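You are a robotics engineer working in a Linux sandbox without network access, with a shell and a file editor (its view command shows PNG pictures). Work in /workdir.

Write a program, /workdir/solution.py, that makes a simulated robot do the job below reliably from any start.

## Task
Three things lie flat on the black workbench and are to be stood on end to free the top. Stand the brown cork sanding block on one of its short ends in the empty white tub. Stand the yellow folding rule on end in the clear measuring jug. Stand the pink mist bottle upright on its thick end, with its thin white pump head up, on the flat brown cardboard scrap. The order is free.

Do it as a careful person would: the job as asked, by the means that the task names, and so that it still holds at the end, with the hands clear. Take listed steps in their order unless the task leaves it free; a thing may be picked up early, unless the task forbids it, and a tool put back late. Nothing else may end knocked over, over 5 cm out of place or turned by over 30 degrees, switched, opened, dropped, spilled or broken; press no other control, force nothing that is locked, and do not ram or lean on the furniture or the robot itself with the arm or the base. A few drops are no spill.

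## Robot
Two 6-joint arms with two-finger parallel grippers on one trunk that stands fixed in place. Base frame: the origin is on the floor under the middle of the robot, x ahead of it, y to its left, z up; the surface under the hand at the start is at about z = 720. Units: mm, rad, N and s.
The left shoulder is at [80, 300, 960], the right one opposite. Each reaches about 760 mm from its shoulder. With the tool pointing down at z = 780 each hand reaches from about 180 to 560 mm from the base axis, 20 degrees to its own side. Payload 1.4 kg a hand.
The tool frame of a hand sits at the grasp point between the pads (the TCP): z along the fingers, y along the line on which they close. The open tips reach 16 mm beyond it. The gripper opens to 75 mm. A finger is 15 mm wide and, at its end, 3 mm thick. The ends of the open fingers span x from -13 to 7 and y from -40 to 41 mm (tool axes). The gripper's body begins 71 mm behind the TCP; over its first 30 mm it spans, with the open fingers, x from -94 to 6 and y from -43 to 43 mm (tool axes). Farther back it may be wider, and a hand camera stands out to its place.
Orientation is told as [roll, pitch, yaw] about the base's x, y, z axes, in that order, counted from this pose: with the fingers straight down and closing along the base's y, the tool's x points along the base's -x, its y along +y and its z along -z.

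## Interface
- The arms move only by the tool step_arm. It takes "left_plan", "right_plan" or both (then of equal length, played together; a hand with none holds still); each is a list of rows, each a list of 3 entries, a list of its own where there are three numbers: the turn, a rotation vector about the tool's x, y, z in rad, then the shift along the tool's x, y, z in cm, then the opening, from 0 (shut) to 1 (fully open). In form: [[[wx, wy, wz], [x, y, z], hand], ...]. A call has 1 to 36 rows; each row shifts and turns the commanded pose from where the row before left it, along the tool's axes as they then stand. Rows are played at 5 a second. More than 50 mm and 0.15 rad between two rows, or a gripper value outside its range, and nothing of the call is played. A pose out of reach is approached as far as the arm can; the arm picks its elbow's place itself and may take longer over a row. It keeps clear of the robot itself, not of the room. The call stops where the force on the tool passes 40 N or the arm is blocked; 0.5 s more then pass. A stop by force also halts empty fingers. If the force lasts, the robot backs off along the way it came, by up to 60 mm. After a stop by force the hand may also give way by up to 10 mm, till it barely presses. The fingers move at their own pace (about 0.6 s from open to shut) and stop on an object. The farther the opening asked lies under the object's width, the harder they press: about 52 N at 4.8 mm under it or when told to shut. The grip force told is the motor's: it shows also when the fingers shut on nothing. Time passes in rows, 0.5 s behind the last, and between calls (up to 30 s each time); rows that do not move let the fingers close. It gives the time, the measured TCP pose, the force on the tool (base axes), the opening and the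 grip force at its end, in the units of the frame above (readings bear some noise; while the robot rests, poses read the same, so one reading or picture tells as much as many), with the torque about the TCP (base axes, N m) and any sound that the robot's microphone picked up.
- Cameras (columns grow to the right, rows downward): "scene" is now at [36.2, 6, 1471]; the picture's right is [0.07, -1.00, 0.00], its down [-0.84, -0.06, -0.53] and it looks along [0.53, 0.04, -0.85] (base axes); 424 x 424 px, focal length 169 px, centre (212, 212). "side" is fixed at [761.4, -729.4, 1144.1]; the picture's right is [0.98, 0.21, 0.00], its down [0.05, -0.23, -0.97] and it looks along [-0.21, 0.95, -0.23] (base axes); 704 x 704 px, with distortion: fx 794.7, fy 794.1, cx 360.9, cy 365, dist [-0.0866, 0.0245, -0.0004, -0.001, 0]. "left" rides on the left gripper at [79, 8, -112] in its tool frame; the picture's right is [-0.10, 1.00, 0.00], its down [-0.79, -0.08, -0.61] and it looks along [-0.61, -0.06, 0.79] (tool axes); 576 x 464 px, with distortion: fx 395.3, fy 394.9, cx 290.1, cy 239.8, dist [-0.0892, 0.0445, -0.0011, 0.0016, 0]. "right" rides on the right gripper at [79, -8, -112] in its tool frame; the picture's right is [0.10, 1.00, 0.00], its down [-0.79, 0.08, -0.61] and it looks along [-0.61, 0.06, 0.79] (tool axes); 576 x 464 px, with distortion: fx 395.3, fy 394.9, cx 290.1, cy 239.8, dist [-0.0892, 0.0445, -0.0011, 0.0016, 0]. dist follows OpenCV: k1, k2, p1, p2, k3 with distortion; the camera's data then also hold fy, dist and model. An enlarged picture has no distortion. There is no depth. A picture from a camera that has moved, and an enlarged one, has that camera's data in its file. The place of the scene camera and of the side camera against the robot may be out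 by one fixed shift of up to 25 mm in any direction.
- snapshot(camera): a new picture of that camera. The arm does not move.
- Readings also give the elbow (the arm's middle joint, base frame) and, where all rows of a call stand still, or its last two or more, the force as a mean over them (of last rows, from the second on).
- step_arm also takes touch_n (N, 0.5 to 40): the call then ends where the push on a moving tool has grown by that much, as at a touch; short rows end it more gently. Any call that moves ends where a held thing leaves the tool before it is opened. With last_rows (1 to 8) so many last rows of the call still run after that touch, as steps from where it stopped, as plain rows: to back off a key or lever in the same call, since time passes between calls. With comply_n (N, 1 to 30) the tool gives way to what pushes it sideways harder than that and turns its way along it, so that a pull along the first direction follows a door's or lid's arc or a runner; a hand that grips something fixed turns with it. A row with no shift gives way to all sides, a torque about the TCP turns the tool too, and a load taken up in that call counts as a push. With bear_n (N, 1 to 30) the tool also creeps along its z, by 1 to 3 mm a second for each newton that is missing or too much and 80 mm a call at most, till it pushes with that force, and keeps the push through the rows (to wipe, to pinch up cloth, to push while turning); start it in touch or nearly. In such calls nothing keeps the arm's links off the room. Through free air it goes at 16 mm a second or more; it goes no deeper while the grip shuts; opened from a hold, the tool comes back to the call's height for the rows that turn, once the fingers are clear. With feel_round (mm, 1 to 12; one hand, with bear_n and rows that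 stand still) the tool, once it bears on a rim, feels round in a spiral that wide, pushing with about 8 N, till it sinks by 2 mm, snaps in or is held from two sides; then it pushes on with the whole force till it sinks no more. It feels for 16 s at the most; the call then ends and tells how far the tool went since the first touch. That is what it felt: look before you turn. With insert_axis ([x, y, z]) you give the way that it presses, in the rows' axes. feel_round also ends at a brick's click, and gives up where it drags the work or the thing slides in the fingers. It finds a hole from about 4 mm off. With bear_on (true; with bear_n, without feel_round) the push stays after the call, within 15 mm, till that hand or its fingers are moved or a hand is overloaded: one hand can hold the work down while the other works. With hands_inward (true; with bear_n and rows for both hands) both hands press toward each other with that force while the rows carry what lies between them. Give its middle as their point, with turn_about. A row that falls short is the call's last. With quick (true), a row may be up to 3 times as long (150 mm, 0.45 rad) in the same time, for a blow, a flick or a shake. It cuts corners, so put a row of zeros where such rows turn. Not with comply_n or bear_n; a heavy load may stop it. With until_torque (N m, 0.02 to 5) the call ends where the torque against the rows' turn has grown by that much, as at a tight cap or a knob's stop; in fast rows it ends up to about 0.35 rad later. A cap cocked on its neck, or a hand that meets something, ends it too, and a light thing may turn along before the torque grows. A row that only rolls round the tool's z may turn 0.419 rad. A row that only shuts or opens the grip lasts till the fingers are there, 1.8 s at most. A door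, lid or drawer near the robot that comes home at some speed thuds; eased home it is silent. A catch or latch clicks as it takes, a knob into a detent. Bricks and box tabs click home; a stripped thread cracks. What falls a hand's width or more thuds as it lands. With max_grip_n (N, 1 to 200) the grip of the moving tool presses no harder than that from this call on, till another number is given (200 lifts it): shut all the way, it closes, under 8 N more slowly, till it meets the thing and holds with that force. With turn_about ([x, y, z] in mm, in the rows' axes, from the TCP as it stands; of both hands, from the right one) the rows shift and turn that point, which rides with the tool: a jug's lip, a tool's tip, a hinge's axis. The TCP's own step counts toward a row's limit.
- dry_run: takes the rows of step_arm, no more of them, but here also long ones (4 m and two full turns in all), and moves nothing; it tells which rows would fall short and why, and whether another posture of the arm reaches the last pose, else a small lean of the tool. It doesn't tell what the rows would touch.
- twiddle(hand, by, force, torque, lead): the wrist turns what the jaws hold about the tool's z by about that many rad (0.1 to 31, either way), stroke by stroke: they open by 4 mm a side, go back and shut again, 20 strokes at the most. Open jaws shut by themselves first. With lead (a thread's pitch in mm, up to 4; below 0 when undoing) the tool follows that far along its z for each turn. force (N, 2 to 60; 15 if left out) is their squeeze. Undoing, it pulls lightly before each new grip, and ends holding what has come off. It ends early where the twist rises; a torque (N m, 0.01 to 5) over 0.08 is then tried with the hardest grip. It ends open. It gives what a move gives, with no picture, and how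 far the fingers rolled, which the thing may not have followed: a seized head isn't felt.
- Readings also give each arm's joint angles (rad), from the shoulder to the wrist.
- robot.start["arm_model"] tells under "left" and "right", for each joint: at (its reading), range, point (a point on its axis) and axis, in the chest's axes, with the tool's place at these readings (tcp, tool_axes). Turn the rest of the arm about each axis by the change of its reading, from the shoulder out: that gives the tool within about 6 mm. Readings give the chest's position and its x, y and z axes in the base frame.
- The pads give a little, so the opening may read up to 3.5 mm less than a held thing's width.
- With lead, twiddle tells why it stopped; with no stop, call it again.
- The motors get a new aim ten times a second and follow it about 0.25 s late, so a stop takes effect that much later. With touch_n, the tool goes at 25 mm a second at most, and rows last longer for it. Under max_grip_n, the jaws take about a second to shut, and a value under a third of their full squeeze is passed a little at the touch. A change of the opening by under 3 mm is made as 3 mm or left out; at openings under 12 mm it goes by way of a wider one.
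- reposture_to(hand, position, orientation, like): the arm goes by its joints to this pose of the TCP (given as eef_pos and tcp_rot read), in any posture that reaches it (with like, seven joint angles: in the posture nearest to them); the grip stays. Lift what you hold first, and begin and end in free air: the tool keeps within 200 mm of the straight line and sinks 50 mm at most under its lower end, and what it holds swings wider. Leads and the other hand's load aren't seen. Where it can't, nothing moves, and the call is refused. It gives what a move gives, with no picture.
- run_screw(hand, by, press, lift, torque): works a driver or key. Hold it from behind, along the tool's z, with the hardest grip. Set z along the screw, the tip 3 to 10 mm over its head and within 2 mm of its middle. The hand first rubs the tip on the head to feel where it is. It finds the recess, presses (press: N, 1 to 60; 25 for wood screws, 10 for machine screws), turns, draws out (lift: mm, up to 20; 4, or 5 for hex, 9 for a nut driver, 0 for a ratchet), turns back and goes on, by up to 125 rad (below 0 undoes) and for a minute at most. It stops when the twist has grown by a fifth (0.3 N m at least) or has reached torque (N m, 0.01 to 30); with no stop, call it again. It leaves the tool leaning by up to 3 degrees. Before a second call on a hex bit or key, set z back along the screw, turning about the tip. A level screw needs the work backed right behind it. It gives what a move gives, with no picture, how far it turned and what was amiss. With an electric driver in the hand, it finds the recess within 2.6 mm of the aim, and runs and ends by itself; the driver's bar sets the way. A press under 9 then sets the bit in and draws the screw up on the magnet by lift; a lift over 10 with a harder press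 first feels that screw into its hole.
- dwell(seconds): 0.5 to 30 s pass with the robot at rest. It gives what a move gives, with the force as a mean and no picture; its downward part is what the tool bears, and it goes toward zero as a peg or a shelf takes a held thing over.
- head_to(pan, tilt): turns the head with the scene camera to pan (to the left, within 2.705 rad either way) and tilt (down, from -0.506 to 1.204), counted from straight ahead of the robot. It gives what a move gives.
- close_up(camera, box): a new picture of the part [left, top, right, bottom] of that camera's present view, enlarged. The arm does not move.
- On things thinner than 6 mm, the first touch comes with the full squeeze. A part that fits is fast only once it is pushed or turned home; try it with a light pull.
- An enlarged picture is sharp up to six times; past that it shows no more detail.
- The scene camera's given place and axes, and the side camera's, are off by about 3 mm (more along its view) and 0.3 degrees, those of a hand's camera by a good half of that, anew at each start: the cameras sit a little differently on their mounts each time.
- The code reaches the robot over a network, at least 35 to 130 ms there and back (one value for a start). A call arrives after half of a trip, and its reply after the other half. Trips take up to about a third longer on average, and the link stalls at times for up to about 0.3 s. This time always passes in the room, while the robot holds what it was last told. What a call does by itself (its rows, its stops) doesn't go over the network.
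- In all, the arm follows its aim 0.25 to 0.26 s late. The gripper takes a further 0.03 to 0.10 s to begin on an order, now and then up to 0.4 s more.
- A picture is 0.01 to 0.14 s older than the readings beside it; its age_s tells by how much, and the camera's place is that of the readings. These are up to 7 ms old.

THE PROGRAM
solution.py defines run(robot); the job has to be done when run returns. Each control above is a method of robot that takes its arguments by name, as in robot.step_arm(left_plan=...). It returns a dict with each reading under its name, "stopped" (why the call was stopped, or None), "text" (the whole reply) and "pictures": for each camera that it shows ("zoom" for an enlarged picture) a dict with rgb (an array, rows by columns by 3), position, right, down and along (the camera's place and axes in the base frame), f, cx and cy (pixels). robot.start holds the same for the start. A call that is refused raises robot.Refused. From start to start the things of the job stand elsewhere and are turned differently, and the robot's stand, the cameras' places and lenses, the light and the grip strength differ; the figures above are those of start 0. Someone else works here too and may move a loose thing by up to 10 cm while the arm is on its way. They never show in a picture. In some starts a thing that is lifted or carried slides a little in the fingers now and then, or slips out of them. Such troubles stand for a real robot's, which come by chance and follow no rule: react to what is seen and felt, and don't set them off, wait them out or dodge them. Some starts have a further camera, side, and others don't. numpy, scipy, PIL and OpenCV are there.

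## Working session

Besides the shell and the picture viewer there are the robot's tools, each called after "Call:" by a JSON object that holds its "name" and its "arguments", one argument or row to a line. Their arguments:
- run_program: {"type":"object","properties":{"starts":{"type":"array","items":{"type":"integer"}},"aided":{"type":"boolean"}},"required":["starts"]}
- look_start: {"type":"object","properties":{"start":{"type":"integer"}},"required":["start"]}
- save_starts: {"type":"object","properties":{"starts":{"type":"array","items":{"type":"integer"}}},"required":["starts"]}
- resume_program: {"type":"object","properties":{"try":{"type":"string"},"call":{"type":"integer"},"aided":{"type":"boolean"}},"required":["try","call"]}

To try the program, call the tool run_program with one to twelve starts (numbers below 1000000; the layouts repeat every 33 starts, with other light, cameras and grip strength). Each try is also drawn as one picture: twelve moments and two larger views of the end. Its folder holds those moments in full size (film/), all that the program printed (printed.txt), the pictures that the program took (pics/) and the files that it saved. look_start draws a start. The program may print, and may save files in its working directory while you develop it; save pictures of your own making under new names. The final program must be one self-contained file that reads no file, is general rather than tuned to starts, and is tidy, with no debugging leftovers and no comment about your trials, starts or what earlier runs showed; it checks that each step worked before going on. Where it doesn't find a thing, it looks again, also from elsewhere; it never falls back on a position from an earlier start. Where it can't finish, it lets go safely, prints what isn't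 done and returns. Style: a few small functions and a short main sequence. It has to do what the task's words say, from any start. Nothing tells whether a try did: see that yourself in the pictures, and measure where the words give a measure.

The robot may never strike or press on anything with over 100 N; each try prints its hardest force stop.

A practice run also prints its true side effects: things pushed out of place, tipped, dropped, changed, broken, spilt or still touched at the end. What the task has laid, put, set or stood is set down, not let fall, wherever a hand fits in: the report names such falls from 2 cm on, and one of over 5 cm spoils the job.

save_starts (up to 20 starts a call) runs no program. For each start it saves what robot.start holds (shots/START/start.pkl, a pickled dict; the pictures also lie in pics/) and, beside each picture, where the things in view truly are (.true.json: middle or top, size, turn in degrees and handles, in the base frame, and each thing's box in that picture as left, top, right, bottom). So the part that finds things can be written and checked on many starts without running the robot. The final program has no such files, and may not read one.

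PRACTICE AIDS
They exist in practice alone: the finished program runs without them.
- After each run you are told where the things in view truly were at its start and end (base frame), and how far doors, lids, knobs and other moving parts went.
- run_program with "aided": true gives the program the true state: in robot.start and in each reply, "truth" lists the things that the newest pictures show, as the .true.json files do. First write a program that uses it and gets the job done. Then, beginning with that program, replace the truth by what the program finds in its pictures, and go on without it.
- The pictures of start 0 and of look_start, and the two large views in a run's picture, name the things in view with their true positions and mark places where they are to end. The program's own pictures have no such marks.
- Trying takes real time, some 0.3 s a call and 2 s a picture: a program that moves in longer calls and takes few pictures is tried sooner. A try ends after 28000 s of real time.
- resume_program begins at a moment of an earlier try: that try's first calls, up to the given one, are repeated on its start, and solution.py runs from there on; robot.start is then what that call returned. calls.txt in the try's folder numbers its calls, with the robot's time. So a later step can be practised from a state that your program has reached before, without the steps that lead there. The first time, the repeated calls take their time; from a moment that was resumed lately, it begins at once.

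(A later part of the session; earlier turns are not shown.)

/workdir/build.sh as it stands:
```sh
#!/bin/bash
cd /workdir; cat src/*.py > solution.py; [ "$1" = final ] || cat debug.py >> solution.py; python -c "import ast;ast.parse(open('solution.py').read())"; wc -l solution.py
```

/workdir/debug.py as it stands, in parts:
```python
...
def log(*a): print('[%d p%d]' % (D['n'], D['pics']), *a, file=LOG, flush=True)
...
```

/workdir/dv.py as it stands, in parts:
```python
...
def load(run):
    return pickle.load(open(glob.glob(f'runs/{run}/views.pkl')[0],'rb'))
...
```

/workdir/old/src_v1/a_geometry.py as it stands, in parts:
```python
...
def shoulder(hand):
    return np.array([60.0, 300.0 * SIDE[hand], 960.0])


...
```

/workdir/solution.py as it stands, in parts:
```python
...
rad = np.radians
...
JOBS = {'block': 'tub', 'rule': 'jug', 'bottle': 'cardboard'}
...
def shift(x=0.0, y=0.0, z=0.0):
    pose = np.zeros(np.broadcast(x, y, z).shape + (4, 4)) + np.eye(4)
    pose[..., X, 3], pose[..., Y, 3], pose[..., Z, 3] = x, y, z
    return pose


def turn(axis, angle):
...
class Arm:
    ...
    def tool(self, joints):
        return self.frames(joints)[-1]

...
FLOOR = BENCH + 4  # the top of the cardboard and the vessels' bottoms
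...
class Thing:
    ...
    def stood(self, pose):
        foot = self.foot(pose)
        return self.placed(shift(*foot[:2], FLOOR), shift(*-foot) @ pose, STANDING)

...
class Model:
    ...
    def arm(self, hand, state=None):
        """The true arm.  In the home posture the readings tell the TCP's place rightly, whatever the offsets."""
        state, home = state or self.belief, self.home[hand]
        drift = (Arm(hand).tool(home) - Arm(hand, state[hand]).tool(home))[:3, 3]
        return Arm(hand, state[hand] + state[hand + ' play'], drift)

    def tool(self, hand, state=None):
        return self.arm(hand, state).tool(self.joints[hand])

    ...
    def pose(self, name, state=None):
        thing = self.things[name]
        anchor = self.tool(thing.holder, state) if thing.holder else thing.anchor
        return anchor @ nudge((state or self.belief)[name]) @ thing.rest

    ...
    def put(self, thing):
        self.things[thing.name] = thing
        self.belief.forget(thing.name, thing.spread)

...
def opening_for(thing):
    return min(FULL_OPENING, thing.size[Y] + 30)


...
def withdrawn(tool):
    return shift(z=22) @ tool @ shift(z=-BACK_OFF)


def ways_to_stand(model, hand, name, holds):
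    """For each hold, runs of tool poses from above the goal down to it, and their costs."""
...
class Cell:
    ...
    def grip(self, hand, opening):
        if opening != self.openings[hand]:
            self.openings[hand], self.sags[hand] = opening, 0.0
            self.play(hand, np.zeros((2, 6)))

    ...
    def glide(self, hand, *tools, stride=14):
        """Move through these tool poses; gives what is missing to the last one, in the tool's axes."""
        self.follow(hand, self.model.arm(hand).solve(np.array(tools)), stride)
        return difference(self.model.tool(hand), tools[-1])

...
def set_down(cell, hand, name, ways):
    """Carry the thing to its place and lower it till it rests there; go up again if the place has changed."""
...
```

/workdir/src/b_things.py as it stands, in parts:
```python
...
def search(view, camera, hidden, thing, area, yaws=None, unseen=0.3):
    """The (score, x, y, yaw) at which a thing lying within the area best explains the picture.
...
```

Call:
{"name": "run_program", "arguments": {
  "starts": [114,115,116,117,118,119,120,121],
  "aided": true
}}

```text
start 114: the program ran to its end; ended at 262 s after 205 calls; force stops 0; side effects: none; picture: runs/017_start114/film.png
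truly, at the start (base frame, mm): sanding block middle [442.0, 68.0, 735.0], turned 156.0 degrees; small tub middle [599.0, -74.0, 770.0], turned 109.0 degrees; folding rule middle [541.0, 413.0, 737.0], turned -179.0 degrees; measuring jug middle [638.0, 118.0, 792.0], turned -84.0 degrees; mist bottle middle [350.0, -54.0, 737.0], turned 0.0 degrees; cardboard scrap middle [389.0, 269.0, 722.0], turned -130.0 degrees; waxing sponge middle [450.0, -340.0, 735.0]; tin of wax middle [455.0, -230.0, 740.0], turned -90.0 degrees; lid middle [445.0, -440.0, 768.0], turned -90.0 degrees; body butter jar middle [445.0, -440.0, 745.0], turned -90.0 degrees; comb middle [535.0, -340.0, 722.0], turned -85.0 degrees; mist button middle [350.0, -136.0, 737.0], slid to -0.0 (shut 0.0, open 5.0); spray cleaner trigger middle [625.0, -250.0, 900.0], turned to -0.0 degrees (shut 0.0, open 20.0); spray cleaner middle [630.0, -280.0, 832.0], turned -80.0 degrees; pump head middle [350.0, -68.0, 737.0], turned 0.0 degrees; lid middle [445.0, -550.0, 864.0], turned -90.0 degrees
truly, at the end (base frame, mm): sanding block middle [604.0, -73.0, 779.0], turned 62.0 degrees; small tub middle [599.0, -74.0, 770.0], turned 109.0 degrees; folding rule middle [641.0, 131.0, 841.0], turned -51.0 degrees; measuring jug middle [638.0, 118.0, 792.0], turned -84.0 degrees; mist bottle middle [385.0, 269.0, 778.0], turned 151.0 degrees; cardboard scrap middle [389.0, 269.0, 722.0], turned -130.0 degrees; lid middle [445.0, -550.0, 864.0], turned -90.0 degrees; hair spray can middle [445.0, -550.0, 797.0], turned -90.0 degrees; mist button middle [385.0, 269.0, 860.0], slid to -0.0 (shut 0.0, open 5.0); lid middle [445.0, -440.0, 768.0], turned -90.0 degrees; pump head middle [385.0, 269.0, 792.0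], turned 151.0 degrees; body butter jar middle [445.0, -440.0, 745.0], turned -90.0 degrees; waxing sponge middle [450.0, -340.0, 735.0]; lid middle [535.0, -565.0, 794.0], turned -90.0 degrees; oil dropper bottle middle [535.0, -565.0, 760.0], turned -90.0 degrees; small scrubbing brush middle [445.0, 743.0, 737.0], turned 2.0 degrees
truly, parts that move: mist button slides from 0 (shut) to 5 (open) mm: -0 at the start, -0 to -0 on the way, -0 at the end; spray cleaner trigger turns from 0 (shut) to 20 (open) degrees: -0 at the start, -0 to -0 on the way, -0 at the end; plywood drawer slides from 0 (shut) to 190 (open) mm: 0 at the start, 0 to 0 on the way, 0 at the end

start 115: the program ran to its end; ended at 339 s after 252 calls; force stops 0; side effects: none; picture: runs/017_start115/film.png
truly, at the start (base frame, mm): sanding block middle [528.0, 63.0, 735.0], turned 32.0 degrees; small tub middle [528.0, -106.0, 770.0], turned -90.0 degrees; folding rule middle [543.0, 388.0, 737.0], turned -28.0 degrees; measuring jug middle [753.0, 56.0, 792.0], turned 167.0 degrees; mist bottle middle [400.0, -54.0, 737.0], turned 0.0 degrees; cardboard scrap middle [474.0, 224.0, 722.0], turned 29.0 degrees; waxing sponge middle [500.0, -340.0, 735.0]; tin of wax middle [505.0, -230.0, 740.0], turned -90.0 degrees; lid middle [495.0, -440.0, 768.0], turned -90.0 degrees; mist button middle [400.0, -136.0, 737.0], slid to -0.0 (shut 0.0, open 5.0); body butter jar middle [495.0, -440.0, 745.0], turned -90.0 degrees; pump head middle [400.0, -68.0, 737.0], turned 0.0 degrees; comb middle [585.0, -340.0, 722.0], turned -85.0 degrees; lid middle [495.0, -550.0, 864.0], turned -90.0 degrees; spray cleaner trigger middle [675.0, -250.0, 900.0], turned to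 -0.0 degrees (shut 0.0, open 20.0); hair spray can middle [495.0, -550.0, 797.0], turned -90.0 degrees
truly, at the end (base frame, mm): sanding block middle [533.0, -107.0, 779.0], turned -91.0 degrees; small tub middle [528.0, -106.0, 770.0], turned -90.0 degrees; folding rule middle [762.0, 55.0, 841.0], turned -172.0 degrees; measuring jug middle [753.0, 56.0, 792.0], turned 167.0 degrees; mist bottle middle [478.0, 222.0, 778.0], turned 141.0 degrees; cardboard scrap middle [474.0, 224.0, 722.0], turned 29.0 degrees; lid middle [495.0, -550.0, 864.0], turned -90.0 degrees; hair spray can middle [495.0, -550.0, 797.0], turned -90.0 degrees; lid middle [495.0, -440.0, 768.0], turned -90.0 degrees; body butter jar middle [495.0, -440.0, 745.0], turned -90.0 degrees; mist button middle [478.0, 222.0, 860.0], slid to -0.0 (shut 0.0, open 5.0); pump head middle [478.0, 222.0, 792.0], turned 141.0 degrees; waxing sponge middle [500.0, -340.0, 735.0]; lid middle [585.0, -565.0, 794.0], turned -90.0 degrees; oil dropper bottle middle [585.0, -565.0, 760.0], turned -90.0 degrees; small scrubbing brush middle [495.0, 743.0, 737.0], turned 2.0 degrees
truly, parts that move: mist button slides from 0 (shut) to 5 (open) mm: -0 at the start, -0 to -0 on the way, -0 at the end; spray cleaner trigger turns from 0 (shut) to 20 (open) degrees: -0 at the start, -0 to -0 on the way, -0 at the end; plywood drawer slides from 0 (shut) to 190 (open) mm: 0 at the start, 0 to 0 on the way, 0 at the end
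advance: the block is not under the hand

start 116: the program ran to its end; ended at 334 s after 268 calls; force stops 0; side effects: none; picture: runs/017_start116/film.png
truly, at the start (base frame, mm): sanding block middle [535.0, -26.0, 735.0], turned -17.0 degrees; small tub middle [747.0, -144.0, 770.0], turned 0.0 degrees; folding rule middle [646.0, 103.0, 737.0], turned 93.0 degrees; measuring jug middle [780.0, 47.0, 792.0], turned 129.0 degrees; mist bottle middle [400.0, -104.0, 737.0], turned 0.0 degrees; cardboard scrap middle [486.0, 186.0, 722.0], turned 112.0 degrees; tin of wax middle [505.0, -280.0, 740.0], turned -90.0 degrees; mist button middle [400.0, -186.0, 737.0], slid to -0.0 (shut 0.0, open 5.0); waxing sponge middle [500.0, -390.0, 735.0]; pump head middle [400.0, -118.0, 737.0], turned 0.0 degrees; lid middle [495.0, -490.0, 768.0], turned -90.0 degrees; body butter jar middle [495.0, -490.0, 745.0], turned -90.0 degrees; comb middle [585.0, -390.0, 722.0], turned -85.0 degrees; spray cleaner trigger middle [675.0, -300.0, 900.0], turned to -0.0 degrees (shut 0.0, open 20.0); spray cleaner middle [680.0, -330.0, 832.0], turned -80.0 degrees; hair spray can middle [495.0, -600.0, 797.0], turned -90.0 degrees
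truly, at the end (base frame, mm): sanding block middle [749.0, -147.0, 779.0], turned -28.0 degrees; small tub middle [747.0, -144.0, 770.0], turned 0.0 degrees; folding rule middle [782.0, 41.0, 841.0], turned -38.0 degrees; measuring jug middle [780.0, 47.0, 792.0], turned 129.0 degrees; mist bottle middle [485.0, 186.0, 778.0], turned 138.0 degrees; cardboard scrap middle [486.0, 186.0, 722.0], turned 112.0 degrees; lid middle [495.0, -600.0, 864.0], turned -90.0 degrees; lid middle [495.0, -490.0, 768.0], turned -90.0 degrees; hair spray can middle [495.0, -600.0, 797.0], turned -90.0 degrees; body butter jar middle [495.0, -490.0, 745.0], turned -90.0 degrees; waxing sponge middle [500.0, -390.0, 735.0]; mist button middle [485.0, 186.0, 860.0], slid to -0.0 (shut 0.0, open 5.0); small scrubbing brush middle [495.0, 693.0, 737.0], turned 2.0 degrees; pump head middle [485.0, 186.0, 792.0], turned 138.0 degrees; lid middle [585.0, -615.0, 794.0], turned -90.0 degrees; tin of wax middle [505.0, -280.0, 740.0], turned -90.0 degrees
truly, parts that move: mist button slides from 0 (shut) to 5 (open) mm: -0 at the start, -0 to -0 on the way, -0 at the end; spray cleaner trigger turns from 0 (shut) to 20 (open) degrees: -0 at the start, -0 to -0 on the way, -0 at the end; plywood drawer slides from 0 (shut) to 190 (open) mm: 0 at the start, 0 to 0 on the way, 0 at the end
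advance: the left arm did not get through (stopped in row 4 (left hand): the held thing left the tool; the commanded pose is now the measured one)

start 117: the program ran to its end; ended at 314 s after 249 calls; force stops 0; side effects: none; picture: runs/017_start117/film.png
truly, at the start (base frame, mm): sanding block middle [569.0, -152.0, 735.0], turned -167.0 degrees; small tub middle [742.0, -147.0, 770.0], turned 46.0 degrees; folding rule middle [677.0, 326.0, 737.0], turned 112.0 degrees; measuring jug middle [669.0, 47.0, 792.0], turned -170.0 degrees; mist bottle middle [400.0, -104.0, 737.0], turned 0.0 degrees; cardboard scrap middle [431.0, 82.0, 722.0], turned -52.0 degrees; tin of wax middle [505.0, -280.0, 740.0], turned -90.0 degrees; mist button middle [400.0, -186.0, 737.0], slid to -0.0 (shut 0.0, open 5.0); waxing sponge middle [500.0, -390.0, 735.0]; pump head middle [400.0, -118.0, 737.0], turned 0.0 degrees; lid middle [495.0, -490.0, 768.0], turned -90.0 degrees; body butter jar middle [495.0, -490.0, 745.0], turned -90.0 degrees; comb middle [585.0, -390.0, 722.0], turned -85.0 degrees; spray cleaner trigger middle [675.0, -300.0, 900.0], turned to -0.0 degrees (shut 0.0, open 20.0); spray cleaner middle [680.0, -330.0, 832.0], turned -80.0 degrees; hair spray can middle [495.0, -600.0, 797.0], turned -90.0 degrees
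truly, at the end (base frame, mm): sanding block middle [748.0, -149.0, 779.0], turned 11.0 degrees; small tub middle [742.0, -147.0, 770.0], turned 46.0 degrees; folding rule middle [696.0, 49.0, 841.0], turned 67.0 degrees; measuring jug middle [669.0, 47.0, 792.0], turned -170.0 degrees; mist bottle middle [433.0, 83.0, 778.0], turned 157.0 degrees; cardboard scrap middle [431.0, 82.0, 722.0], turned -52.0 degrees; lid middle [495.0, -600.0, 864.0], turned -90.0 degrees; lid middle [495.0, -490.0, 768.0], turned -90.0 degrees; hair spray can middle [495.0, -600.0, 797.0], turned -90.0 degrees; body butter jar middle [495.0, -490.0, 745.0], turned -90.0 degrees; waxing sponge middle [500.0, -390.0, 735.0]; small scrubbing brush middle [495.0, 693.0, 737.0], turned 2.0 degrees; tin of wax middle [505.0, -280.0, 740.0], turned -90.0 degrees; lid middle [585.0, -615.0, 794.0], turned -90.0 degrees; oil dropper bottle middle [585.0, -615.0, 760.0], turned -90.0 degrees; comb middle [585.0, -390.0, 722.0], turned -85.0 degrees
truly, parts that move: mist button slides from 0 (shut) to 5 (open) mm: -0 at the start, -0 to -0 on the way, -0 at the end; spray cleaner trigger turns from 0 (shut) to 20 (open) degrees: -0 at the start, -0 to -0 on the way, -0 at the end; plywood drawer slides from 0 (shut) to 190 (open) mm: 0 at the start, 0 to 0 on the way, 0 at the end

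start 118: the program ran to its end; ended at 378 s after 291 calls; force stops 0; side effects: none; picture: runs/017_start118/film.png
truly, at the start (base frame, mm): sanding block middle [501.0, 0.0, 735.0], turned -77.0 degrees; small tub middle [642.0, 2.0, 770.0], turned -78.0 degrees; folding rule middle [592.0, 366.0, 737.0], turned -131.0 degrees; measuring jug middle [808.0, 79.0, 792.0], turned 66.0 degrees; mist bottle middle [400.0, -4.0, 737.0], turned 0.0 degrees; cardboard scrap middle [530.0, 147.0, 722.0], turned -12.0 degrees; lid middle [495.0, -390.0, 768.0], turned -90.0 degrees; waxing sponge middle [500.0, -290.0, 735.0]; body butter jar middle [495.0, -390.0, 745.0], turned -90.0 degrees; lid middle [495.0, -500.0, 864.0], turned -90.0 degrees; tin of wax middle [505.0, -180.0, 740.0], turned -90.0 degrees; hair spray can middle [495.0, -500.0, 797.0], turned -90.0 degrees; comb middle [585.0, -290.0, 722.0], turned -85.0 degrees; mist button middle [400.0, -86.0, 737.0], slid to -0.0 (shut 0.0, open 5.0); pump head middle [400.0, -18.0, 737.0], turned 0.0 degrees; spray cleaner trigger middle [675.0, -200.0, 900.0], turned to -0.0 degrees (shut 0.0, open 20.0)
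truly, at the end (base frame, mm): sanding block middle [645.0, 6.0, 779.0], turned 89.0 degrees; small tub middle [642.0, 2.0, 770.0], turned -79.0 degrees; folding rule middle [793.0, 73.0, 841.0], turned 88.0 degrees; measuring jug middle [808.0, 79.0, 792.0], turned 66.0 degrees; mist bottle middle [529.0, 147.0, 778.0], turned 135.0 degrees; cardboard scrap middle [530.0, 147.0, 722.0], turned -12.0 degrees; lid middle [495.0, -500.0, 864.0], turned -90.0 degrees; hair spray can middle [495.0, -500.0, 797.0], turned -90.0 degrees; lid middle [495.0, -390.0, 768.0], turned -90.0 degrees; body butter jar middle [495.0, -390.0, 745.0], turned -90.0 degrees; waxing sponge middle [500.0, -290.0, 735.0]; oil dropper bottle middle [585.0, -515.0, 760.0], turned -90.0 degrees
truly, parts that move: mist button slides from 0 (shut) to 5 (open) mm: -0 at the start, -0 to -0 on the way, -0 at the end; spray cleaner trigger turns from 0 (shut) to 20 (open) degrees: -0 at the start, -0 to -0 on the way, -0 at the end; plywood drawer slides from 0 (shut) to 190 (open) mm: 0 at the start, 0 to 0 on the way, 0 at the end
advance: the block is not under the hand

start 119: the program ran to its end; ended at 370 s after 279 calls; force stops 0; side effects: none; picture: runs/017_start119/film.png
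truly, at the start (base frame, mm): sanding block middle [541.0, -49.0, 735.0], turned 46.0 degrees; small tub middle [741.0, -131.0, 770.0], turned -66.0 degrees; folding rule middle [638.0, 401.0, 737.0], turned -88.0 degrees; measuring jug middle [802.0, 95.0, 792.0], turned -46.0 degrees; mist bottle middle [400.0, -54.0, 737.0], turned 0.0 degrees; cardboard scrap middle [500.0, 169.0, 722.0], turned -101.0 degrees; waxing sponge middle [500.0, -340.0, 735.0]; tin of wax middle [505.0, -230.0, 740.0], turned -90.0 degrees; lid middle [495.0, -440.0, 768.0], turned -90.0 degrees; mist button middle [400.0, -136.0, 737.0], slid to -0.0 (shut 0.0, open 5.0); body butter jar middle [495.0, -440.0, 745.0], turned -90.0 degrees; pump head middle [400.0, -68.0, 737.0], turned 0.0 degrees; comb middle [585.0, -340.0, 722.0], turned -85.0 degrees; lid middle [495.0, -550.0, 864.0], turned -90.0 degrees; hair spray can middle [495.0, -550.0, 797.0], turned -90.0 degrees; spray cleaner trigger middle [675.0, -250.0, 900.0], turned to -0.0 degrees (shut 0.0, open 20.0)
truly, at the end (base frame, mm): sanding block middle [744.0, -131.0, 779.0], turned 112.0 degrees; small tub middle [740.0, -131.0, 770.0], turned -65.0 degrees; folding rule middle [785.0, 111.0, 841.0], turned 178.0 degrees; measuring jug middle [802.0, 95.0, 792.0], turned -46.0 degrees; mist bottle middle [504.0, 169.0, 778.0], turned 136.0 degrees; cardboard scrap middle [500.0, 169.0, 722.0], turned -101.0 degrees; lid middle [495.0, -550.0, 864.0], turned -90.0 degrees; hair spray can middle [495.0, -550.0, 797.0], turned -90.0 degrees; lid middle [495.0, -440.0, 768.0], turned -90.0 degrees; body butter jar middle [495.0, -440.0, 745.0], turned -90.0 degrees; waxing sponge middle [500.0, -340.0, 735.0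]; lid middle [585.0, -565.0, 794.0], turned -90.0 degrees; oil dropper bottle middle [585.0, -565.0, 760.0], turned -90.0 degrees; small scrubbing brush middle [495.0, 743.0, 737.0], turned 2.0 degrees; mist button middle [504.0, 169.0, 860.0], slid to -0.0 (shut 0.0, open 5.0); pump head middle [504.0, 169.0, 792.0], turned 136.0 degrees
truly, parts that move: mist button slides from 0 (shut) to 5 (open) mm: -0 at the start, -0 to -0 on the way, -0 at the end; spray cleaner trigger turns from 0 (shut) to 20 (open) degrees: -0 at the start, -0 to -0 on the way, -0 at the end; plywood drawer slides from 0 (shut) to 190 (open) mm: 0 at the start, 0 to 0 on the way, 0 at the end
advance: the left arm did not get through (stopped in row 8 (left hand): the held thing left the tool; the commanded pose is now the measured one)

start 120: the program ran to its end; ended at 317 s after 233 calls; force stops 0; side effects: none; picture: runs/017_start120/film.png
truly, at the start (base frame, mm): sanding block middle [586.0, 30.0, 735.0], turned -96.0 degrees; small tub middle [573.0, -103.0, 770.0], turned -6.0 degrees; folding rule middle [651.0, 310.0, 737.0], turned -105.0 degrees; measuring jug middle [720.0, 80.0, 792.0], turned 73.0 degrees; mist bottle middle [400.0, -54.0, 737.0], turned 0.0 degrees; cardboard scrap middle [483.0, 240.0, 722.0], turned 131.0 degrees; waxing sponge middle [500.0, -340.0, 735.0]; tin of wax middle [505.0, -230.0, 740.0], turned -90.0 degrees; lid middle [495.0, -440.0, 768.0], turned -90.0 degrees; mist button middle [400.0, -136.0, 737.0], slid to -0.0 (shut 0.0, open 5.0); body butter jar middle [495.0, -440.0, 745.0], turned -90.0 degrees; pump head middle [400.0, -68.0, 737.0], turned 0.0 degrees; comb middle [585.0, -340.0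, 722.0], turned -85.0 degrees; lid middle [495.0, -550.0, 864.0], turned -90.0 degrees; spray cleaner trigger middle [675.0, -250.0, 900.0], turned to -0.0 degrees (shut 0.0, open 20.0); hair spray can middle [495.0, -550.0, 797.0], turned -90.0 degrees
truly, at the end (base frame, mm): sanding block middle [576.0, -105.0, 779.0], turned -28.0 degrees; small tub middle [573.0, -103.0, 770.0], turned -6.0 degrees; folding rule middle [723.0, 63.0, 841.0], turned 61.0 degrees; measuring jug middle [720.0, 80.0, 792.0], turned 73.0 degrees; mist bottle middle [491.0, 233.0, 778.0], turned 142.0 degrees; cardboard scrap middle [483.0, 240.0, 722.0], turned 131.0 degrees; lid middle [495.0, -550.0, 864.0], turned -90.0 degrees; hair spray can middle [495.0, -550.0, 797.0], turned -90.0 degrees; lid middle [495.0, -440.0, 768.0], turned -90.0 degrees; body butter jar middle [495.0, -440.0, 745.0], turned -90.0 degrees; mist button middle [491.0, 233.0, 860.0], slid to -0.0 (shut 0.0, open 5.0); waxing sponge middle [500.0, -340.0, 735.0]; pump head middle [491.0, 233.0, 792.0], turned 142.0 degrees; lid middle [585.0, -565.0, 794.0], turned -90.0 degrees; oil dropper bottle middle [585.0, -565.0, 760.0], turned -90.0 degrees; small scrubbing brush middle [495.0, 743.0, 737.0], turned 2.0 degrees
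truly, parts that move: mist button slides from 0 (shut) to 5 (open) mm: -0 at the start, -0 to -0 on the way, -0 at the end; spray cleaner trigger turns from 0 (shut) to 20 (open) degrees: -0 at the start, -0 to -0 on the way, -0 at the end; plywood drawer slides from 0 (shut) to 190 (open) mm: 0 at the start, 0 to 0 on the way, 0 at the end

start 121: the program ran to its end; ended at 396 s after 291 calls; force stops 0; side effects: none; picture: runs/017_start121/film.png
truly, at the start (base frame, mm): sanding block middle [571.0, -6.0, 735.0], turned 82.0 degrees; small tub middle [725.0, -77.0, 770.0], turned -110.0 degrees; folding rule middle [659.0, 230.0, 737.0], turned 112.0 degrees; measuring jug middle [812.0, 118.0, 792.0], turned -92.0 degrees; mist bottle middle [400.0, -4.0, 737.0], turned 0.0 degrees; cardboard scrap middle [494.0, 338.0, 722.0], turned -153.0 degrees; lid middle [495.0, -390.0, 768.0], turned -90.0 degrees; waxing sponge middle [500.0, -290.0, 735.0]; body butter jar middle [495.0, -390.0, 745.0], turned -90.0 degrees; lid middle [495.0, -500.0, 864.0], turned -90.0 degrees; tin of wax middle [505.0, -180.0, 740.0], turned -90.0 degrees; hair spray can middle [495.0, -500.0, 797.0], turned -90.0 degrees; comb middle [585.0, -290.0, 722.0], turned -85.0 degrees; mist button middle [400.0, -86.0, 737.0], slid to -0.0 (shut 0.0, open 5.0); lid middle [585.0, -515.0, 794.0], turned -90.0 degrees; spray cleaner trigger middle [675.0, -200.0, 900.0], turned to -0.0 degrees (shut 0.0, open 20.0)
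truly, at the end (base frame, mm): sanding block middle [726.0, -75.0, 779.0], turned -141.0 degrees; small tub middle [725.0, -78.0, 770.0], turned -110.0 degrees; folding rule middle [800.0, 137.0, 841.0], turned -14.0 degrees; measuring jug middle [812.0, 118.0, 792.0], turned -92.0 degrees; mist bottle middle [494.0, 340.0, 778.0], turned 45.0 degrees; cardboard scrap middle [495.0, 338.0, 722.0], turned -153.0 degrees; lid middle [495.0, -500.0, 864.0], turned -90.0 degrees; hair spray can middle [495.0, -500.0, 797.0], turned -90.0 degrees; mist button middle [494.0, 340.0, 860.0], slid to -0.0 (shut 0.0, open 5.0); pump head middle [494.0, 340.0, 792.0], turned 45.0 degrees; lid middle [495.0, -390.0, 768.0], turned -90.0 degrees; body butter jar middle [495.0, -390.0, 745.0], turned -90.0 degrees; lid middle [585.0, -515.0, 794.0], turned -90.0 degrees; waxing sponge middle [500.0, -290.0, 735.0]; oil dropper bottle middle [585.0, -515.0, 760.0], turned -90.0 degrees
truly, parts that move: mist button slides from 0 (shut) to 5 (open) mm: -0 at the start, -0 to -0 on the way, -0 at the end; spray cleaner trigger turns from 0 (shut) to 20 (open) degrees: -0 at the start, -0 to -0 on the way, -0 at the end; plywood drawer slides from 0 (shut) to 190 (open) mm: 0 at the start, 0 to 0 on the way, 0 at the end
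advance: the block is not under the hand
```

```bash
cd /workdir && cat > an.py <<'EOF'
# anomalies only
import sys,re,glob,numpy as np
for f in sorted(sum((glob.glob(f'runs/{a}*/log.txt') for a in sys.argv[1:]),[])):
    print('==',f.split('/')[1],end=' '); miss=[]; out=[]; plans=''
    for l in open(f):
        l=re.sub(r' +',' ',l.rstrip()).replace('[ ','[')
        num=lambda k:np.array([float(v) for v in re.search(k+r' \[(.*?)\]',l).group(1).split()]) if k+' [' in l else np.zeros(3)
        if ' glide ' in l: miss.append(num('miss')[1]); continue
        if ' PLAN ' in l:
            w=l.split(); plans+=' %s:%s%s%s'%(w[3][:2],w[4][0],'*'*(w[5]=='fetch'),w[9][1:4]); continue
        if ' try ' in l or 'slit' in l or 'calib' in l or 'carry end' in l or 'END' in l: continue
        if ' track ' in l and ' seen ' in l and np.abs(num('err')).max()<7: continue
        if ' fit ' in l and (np.abs(num('err')).max()<8 or 'jug' in l and np.abs(num('err')).max()<32): continue
        if ' grip ' in l:
            if max(map(abs,miss[-3:]))<4.5: continue
            l+=' ymiss %s'%miss[-4:]
        if 'descend' in l:
            z=float(l.split()[3]); e=num('err')
            if abs(z-e[2])<3 and np.abs(e).max()<8: continue
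            l=re.sub(r' xy .* F \[.*?\]','',l)
        out.append(l[:150])
    print(plans); [print('   ',l) for l in out]
EOF
python an.py 017; wc -l p2.txt; grep '!!' p2.txt
```

```text
== 017_start114  bl:r0.3 ru:l*1.2 ru:l0.0 bo:r0.6
== 017_start115  bl:l0.6 bl:l*1.8 bl:l0.3 ru:l*1.4 ru:l0.2 bo:r0.1
    [34 p20] TRUTH sanding block [528.0, 63.0, 735.0] -> [522.0, 4.0, 735.0] 31.0 0
    [35 p21] track left block moved q0.99 s3 err [-0.4 -1.3 0. ] tilt 0/0
    [35 p21] SETBACK the block is not under the hand
== 017_start116  bl:l*1.8 bl:l*1.8 bl:r0.6 ru:l*2.4 ru:l0.4 bo:r0.2 bo:r0.1
    [15 p8] track left block moved q0.00 s0 err [19.7 -3. 0. ] tilt 0/0
    [19 p11] track scene bottle moved q1.00 s0 err [-0.9 -3.6 -0. ] tilt 90/0
    [45 p24] STOPPED stopped in row 4 (left hand): the held thing left the tool; the commanded pose is now the measured one
    [45 p24] SETBACK the left arm did not get through (stopped in row 4 (left hand): the held thing left the tool; the commanded pose is now the measured 
    [52 p27] find block True err [1.3 -0.9 -0. ] tilt 0/0
    [160 p69] descend 6.6 lag z [-1.4 0.3 2.2 4.1 7.9] err [-1.4 1.3 10.1] tilt 1/2
    [229 p98] track right bottle moved q1.00 s0 err [-1. 0.5 0. ] tilt 90/0
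== 017_start117  bl:r*1.8 bl:r0.5 ru:l*2.2 ru:l0.0 bo:r0.3
    [199 p83] descend 13.0 lag z [-4.7 -1.3 -1.3 0.1 -0.5 -0.2 0.1 -0.4 0.1 -0.9 1.6 5.4 9.1] err [0.8 -2. 12.9] tilt 93/88
== 017_start118  bl:r*1.5 bl:r*1.5 bl:r0.3 ru:l*2.0 ru:l0.7 bo:l*1.3 bo:r0.1
    [35 p20] TRUTH sanding block [501.0, 0.0, 735.0] -> [475.0, -57.0, 735.0] -81.0 0
    [36 p21] track right block moved q1.00 s4 err [-0.3 1. 0. ] tilt 0/0
    [36 p21] SETBACK the block is not under the hand
== 017_start119  bl:r*1.8 bl:r0.6 ru:l*2.1 ru:l0.2 ru:l0.2 bo:r0.3
    [175 p73] STOPPED stopped in row 8 (left hand): the held thing left the tool; the commanded pose is now the measured one
    [175 p73] SETBACK the left arm did not get through (stopped in row 8 (left hand): the held thing left the tool; the commanded pose is now the measured
    [183 p77] find rule True err [0.7 0.4 0. ] tilt 0/0
== 017_start120  bl:l*2.2 bl:l0.3 ru:l*1.8 ru:l0.0 bo:r0.2
    [222 p92] descend 11.1 lag z [-2.2 0.9 3.3 7. ] err [-8.9 5.7 11.4] tilt 1/89
== 017_start121  bl:r*2.2 bl:l*3.4 bl:r0.5 ru:l*2.2 ru:l0.5 bo:l*1.4 bo:l0.2
    [35 p20] TRUTH sanding block [571.0, -6.0, 735.0] -> [614.0, 73.0, 735.0] 82.0 0
    [36 p21] fit right block NO q0.11 s51 err [-43.8 -77.6 -0.1] tilt 0/0
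    [36 p21] track right block None q0.11 s51 err [-43.8 -77.6 -0.1] tilt 0/0
    [36 p21] SETBACK the block is not under the hand
    [41 p23] track scene block moved q1.00 s0 err [-0.9 1.6 -0. ] tilt 0/0
    [54 p28] grip block width 64.2 ymiss [np.float64(0.3), np.float64(4.6), np.float64(0.3), np.float64(0.6)]
195 p2.txt
6 block [641.  99.] -> [672.  50.]  |  !! no hand can get at the block
11 block [588.  28.] -> [659.   3.]  |  !! no hand can get at the block
```

```bash
cd /workdir && grep -E "^\[(1[67][0-9]|18[0-9]|19[0-9]|20[0-2]) " runs/017_start117/log.txt | cut -c1-170 | sed 's/  */ /g' | tail -22; echo;  grep -E "^\[(19[0-9]|2[0-2][0-9]) " runs/017_start120/log.txt | cut -c1-170 | sed 's/  */ /g' | tail -24
```

```text
[164 p72] fit scene block ok q1.00 s1 err [ 3.8 2.5 -0.1] tilt 90/89 
[164 p72] PLAN rule left direct a5 b0 u-82 c0.02 [500.3 321.6]
[168 p75] track left rule seen q0.98 s1 err [ 1.8 1.4 -0. ] tilt 0/0
[169 p75] glide left miss [-0.9 1.1 1.3] F [4.7, 1.9, 0.0]
[170 p76] track left rule seen q0.99 s0 err [ 1.8 1.4 -0. ] tilt 0/0
[171 p76] glide left miss [-1. -0.3 -1.1] F [-5.8, -2.2, 2.0]
[172 p76] glide left miss [ 0.4 0. -0.9] F [1.2, 1.1, 0.7]
[173 p76] glide left miss [-0.3 0.5 -0.5] F [0.3, 0.0, 1.4]
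[174 p76] glide left miss [-0.2 -0.4 0.7] F [-0.1, 0.0, 2.1]
[176 p77] grip rule width 16.4
[179 p79] try left rule ok q0.99 s1 err [2. 0.5 0.3] tilt 4/2 [ 0.7 -0.3 0.9 -0.1 -0.2 -0.2]
[179 p79] try scene rule ok q1.00 s0 err [1.9 1.2 0.1] tilt 4/2 [ 0.2 -0.3 1.1 -0.1 0. -0.2]
[179 p79] try left rule ok q1.00 s1 err [ 2.1 -0.2 -0.8] tilt 4/3 [ 1.5 -0.3 0.7 -0.1 -1.1 -0.2]
[179 p79] try scene rule ok q1.00 s1 err [ 2.1 1.4 -0.1] tilt 4/2 [-0.1 -0.3 1.6 -0.1 0.1 -0.2]
[183 p81] try left rule ok q0.98 s1 err [-2.9 -4.1 4.9] tilt 91/89 [ 0. -0.1 0.6 0.3 -0.8 0.4]
[183 p81] try scene rule ok q0.99 s3 err [-1.1 -0.4 6.2] tilt 91/89 [-0.2 -0.1 0. 0.3 -0.9 0.4]
[183 p81] try left rule ok q0.98 s1 err [ 1.1 -6.2 -1.2] tilt 91/88 [ 6.2 -0.2 2.7 0. -2.9 0.1]
[183 p81] try scene rule ok q0.99 s5 err [ 2.4 -0. 1.7] tilt 91/89 [ 5.4 -0.3 2.7 0.1 -1.3 0.3]
[185 p83] carry end [683.4 53.4 923.7] q [-22. 38. 69. -23. 2. 2.] fix [ 0.1 -4.5 4.2]
[199 p83] descend 13.0 lag z [-4.7 -1.3 -1.3 0.1 -0.5 -0.2 0.1 -0.4 0.1 -0.9 1.6 5.4 9.1] xy [1 1 0 1 1 0 0 1 1 1 1 1 1] F [0.6, -0.2, 0.6] err [ 0.8 -2. 12.9] til

[193 p80] fit scene block ok q0.86 s0 err [ 2.2 -2.9 -0.3] tilt 90/85 
[194 p81] fit scene rule ok q0.81 s0 err [ 0.2 -1.3 0.5] tilt 90/90 
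[194 p81] PLAN bottle right direct a30 b0 u-31 c0.24 [399.3 -52.7]
[199 p84] track right bottle seen q0.91 s1 err [-0.8 -0.5 0.1] tilt 90/0
[200 p84] glide right miss [ 0.2 0.2 -0.2] F [1.1, -0.3, 1.5]
[201 p85] track right bottle seen q0.92 s1 err [-1. -0.3 0.1] tilt 90/0
[202 p85] glide right miss [ 1. 2.4 -1.3] F [-2.6, -0.2, 1.3]
[203 p85] glide right miss [-1. -0. 0.3] F [-2.5, -0.8, 2.3]
[204 p85] glide right miss [-0.8 -0.6 0.6] F [-3.2, -1.5, 2.8]
[205 p85] glide right miss [-0. -0.3 -0.3] F [-3.1, -0.9, 2.8]
[206 p85] glide right miss [-0.3 -0.5 0.7] F [-1.0, -2.4, 2.4]
[208 p86] grip bottle width 34.4
[211 p88] try right bottle ok q0.91 s0 err [-0.7 -0.3 1.1] tilt 90/0 [-0.1 -0. 0.1 0.2 -0.2 -0.3]
[211 p88] try scene bottle ok q1.00 s0 err [-0.9 -0.5 0.7] tilt 90/0 [-0.2 -0. 0.2 0.2 -0.2 -0.3]
[211 p88] try right bottle ok q0.92 s0 err [-0.7 -0.3 1.1] tilt 90/1 [ 0. -0.1 -0.1 0.1 -0.7 -0.3]
[211 p88] try scene bottle ok q1.00 s0 err [-0.8 -0.5 0.6] tilt 90/0 [-0.3 -0. 0.2 0.2 -0.3 -0.3]
[215 p90] try right bottle ok q0.93 s0 err [-9.1 6. 10.5] tilt 2/89 [-0.1 0.1 -0.4 0. -0. 0. ]
[215 p90] try scene bottle NO q0.00 s0 err [-9.1 6. 10.5] tilt 2/89 [-0.1 0.1 -0.4 0. -0. 0. ]
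[215 p90] try right bottle ok q0.92 s0 err [-9.2 5.8 10.5] tilt 2/89 [ 0.2 0.1 -0.7 0. -0.3 0. ]
[215 p90] try scene bottle NO q0.00 s0 err [-9.2 5.8 10.5] tilt 2/89 [ 0.2 0.1 -0.7 0. -0.3 0. ]
[217 p92] carry end [478.2 233. 806.2] q [52. 22. 44. 9. -2. -2.] fix [3.4 1.3 3.5]
[222 p92] descend 11.1 lag z [-2.2 0.9 3.3 7. ] xy [1 2 1 2] F [-1.1, -0.6, 0.9] err [-8.9 5.7 11.4] tilt 1/89
[226 p94] glide right miss [-2.8 0.3 -2.6] F [4.8, 5.2, -0.8]
```

```bash
cd /workdir && python dv.py 017_start120 89 90 91 92 017_start117 80 81; grep calib runs/017_start1{17,20}/log.txt | cut -c1-200
```

```text
runs/017_start117/log.txt:[20 p11] calib left [-0.1  0.2 -0.1 -1.9 -1.7 -2.4] [0.5 0.4 0.6 0.8 0.3 0.6] err [ 0.1 -1.3  0. ] tilt 0/0
runs/017_start117/log.txt:[29 p17] calib right [0.2 0.3 0.1 1.7 0.4 2.9] [0.4 0.4 0.6 0.8 0.3 0.6] err [ 1.1 -1.1 -0.1] tilt 0/0
runs/017_start120/log.txt:[20 p11] calib left [-0.1  0.2 -0.1  0.5  0.1 -0.5] [0.5 0.4 0.6 0.8 0.3 0.6] err [-1.3 -0.8 -0. ] tilt 0/0
runs/017_start120/log.txt:[29 p17] calib right [0.  0.  0.  0.  2.2 2.3] [0.4 0.4 0.6 0.8 0.3 0.6] err [-0.2 -0.9 -0.2] tilt 0/0
```

View /workdir/m.png

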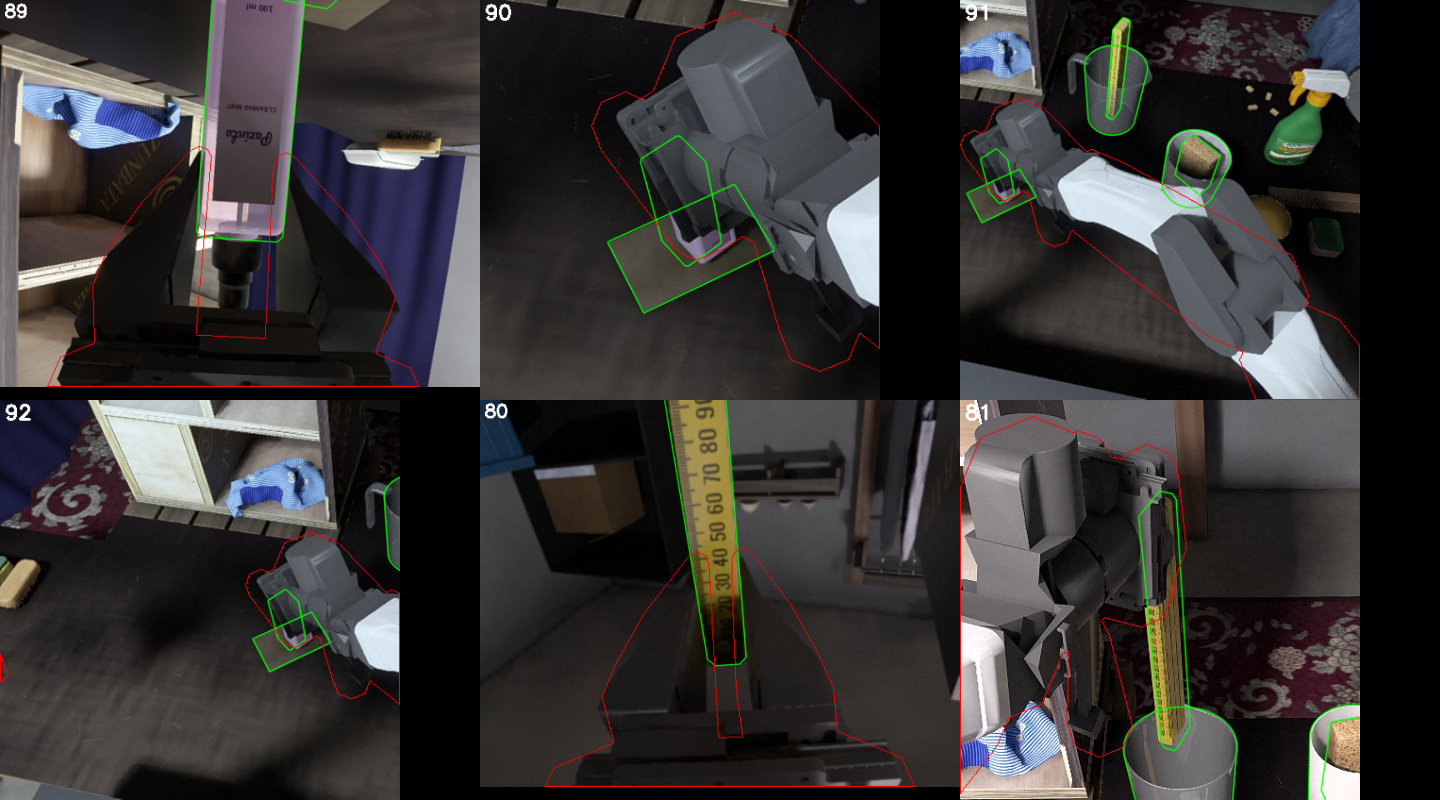

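```bash
cd /workdir && cat > t_slip.py <<'EOF'
import pickle,glob,sys,numpy as np
for f in sorted(glob.glob('runs/0[1-9][0-9]*/moves.pkl')):
    if f[5:8]<(sys.argv[1] if len(sys.argv)>1 else '013'): continue
    try: s,M=pickle.load(open(f,'rb'))
    except Exception as e: continue
    for i,mv in enumerate(M):
        k,r=mv[:2]
        if r['stopped'] and 'left the tool' in r['stopped']:
            h=list(k)[0].split('_')[0]
            print(f[5:-10],r['time'],h,list(mv[3]),'row',r['stopped'].split()[3],'/',len(k[h+'_plan']),'from',M[i-1][1][h+'_eef_pos'],'to',r[h+'_eef_pos'],'prev width',M[i-2][1][h+'_width'],M[i-1][1][h+'_width'], [l for l in r['text'].split('\n') if 'ound' in l])
EOF
python t_slip.py; wc -l p2.txt; grep '!!' p2.txt
```

```text
014_start21 73.0 left ['block'] row 8 / 8 from [588.5, 62.3, 747.2] to [599.7, 61.3, 805.7] prev width 75.0 63.9 []
014_start21 107.5 left ['block'] row 8 / 8 from [602.8, 65.0, 746.7] to [612.0, 64.1, 802.9] prev width 74.4 63.9 []
014_start21 308.9 left ['rule'] row 7 / 32 from [506.5, 436.7, 789.8] to [576.6, 394.3, 865.7] prev width 16.4 16.4 []
014_start30 341.7 left ['bottle'] row 8 / 22 from [352.3, -35.7, 790.1] to [427.7, -19.6, 837.7] prev width 34.5 34.5 []
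014_start30 379.0 left ['bottle'] row 8 / 8 from [403.1, -35.1, 742.6] to [408.1, -43.0, 792.7] prev width 63.7 34.3 []
015_start106 236.6 right ['bottle'] row 7 / 7 from [401.8, -123.3, 749.6] to [414.2, -120.5, 798.0] prev width 64.0 34.2 []
015_start108 96.3 left ['block'] row 6 / 8 from [644.2, 71.1, 746.4] to [649.8, 70.2, 796.0] prev width 74.8 63.6 []
015_start18 335.0 right ['bottle'] row 7 / 7 from [398.5, -117.8, 743.4] to [409.8, -116.2, 790.9] prev width 63.9 34.2 []
015_start30 130.3 right ['block'] row 21 / 21 from [550.6, -47.8, 1053.8] to [356.8, -204.7, 801.3] prev width 61.2 61.2 []
017_start116 69.8 left ['block'] row 4 / 13 from [507.2, -30.1, 806.7] to [512.9, -37.7, 836.6] prev width 61.2 60.9 []
017_start119 236.0 left ['rule'] row 8 / 8 from [539.0, 322.4, 742.6] to [550.7, 320.7, 797.0] prev width 47.4 16.5 []
209 p2.txt
6 block [641.  99.] -> [672.  50.]  |  !! no hand can get at the block
11 block [588.  28.] -> [659.   3.]  |  !! no hand can get at the block
```

```bash
cd /workdir && for n in block bottle rule; do echo $n; grep -h -E "fit scene $n (ok|NO)" runs/01[5-7]*/log.txt | grep -E "tilt (90|0)/(9|8|7|6)" | sed -E 's/.*(ok|NO) (q[0-9.]{3}).*tilt [0-9]+\/([0-9]+).*/\1 \3/' | sort | uniq -c | tr '\n' ';'; echo; done
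cat > inject.py <<'EOF'

# ======== fault injection
FAULTS = {'block': [turn(Y, rad(FAULT_TILT))], 'bottle': [None, None]}
_stand = stand
def stand(cell, hand, name):
    model = cell.model
    if not FAULTS.get(name): return _stand(cell, hand, name)
    FAULTS[name].pop(); left = len(FAULTS[name])
    def ways(holds):
        tools, cost = ways_to_stand(model, hand, name, holds)
        G = model.pose(JOBS[name]); c = G[:3, 3].copy(); c[2] = FLOOR
        az = np.arctan2(*(c[:2] - model.arm(hand).shoulder[:2])[::-1]); F = shift(*c) @ turn(Z, az)
        if name == 'block':
            share = np.array([0, 0.25, 0.5, 0.75, 1])
            M = F @ shift(-14 * share, 0, 6 * share) @ turn(Y, rad(FAULT_TILT) * share) @ np.linalg.inv(F)
        elif left: M = G @ shift(0, 62 * np.sign(G[:2, 1] @ (model.arm(hand).shoulder[:2] - c[:2])), 0) @ np.linalg.inv(G)
        else: M = F @ shift(0, 0, 6) @ turn(X, rad(27)) @ np.linalg.inv(F)
        return M @ tools, cost
    log('INJECT', name, left)
    set_down(cell, hand, name, ways)
    model.put(model.things[name].stood(model.pose(name)))
    cell.grip(hand, opening_for(model.things[name]))
    cell.glide(hand, withdrawn(model.tool(hand)), stride=10)
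EOF
./build.sh; (echo; echo "FAULT_TILT = 22"; cat inject.py) >> solution.py
```

```text
block
      2 ok 83;      8 ok 84;     12 ok 85;     14 ok 86;     29 ok 87;     21 ok 88;      5 ok 89;
bottle
      6 ok 89;     15 ok 90;
rule
      2 ok 87;      6 ok 89;     38 ok 90;
1318 solution.py
```

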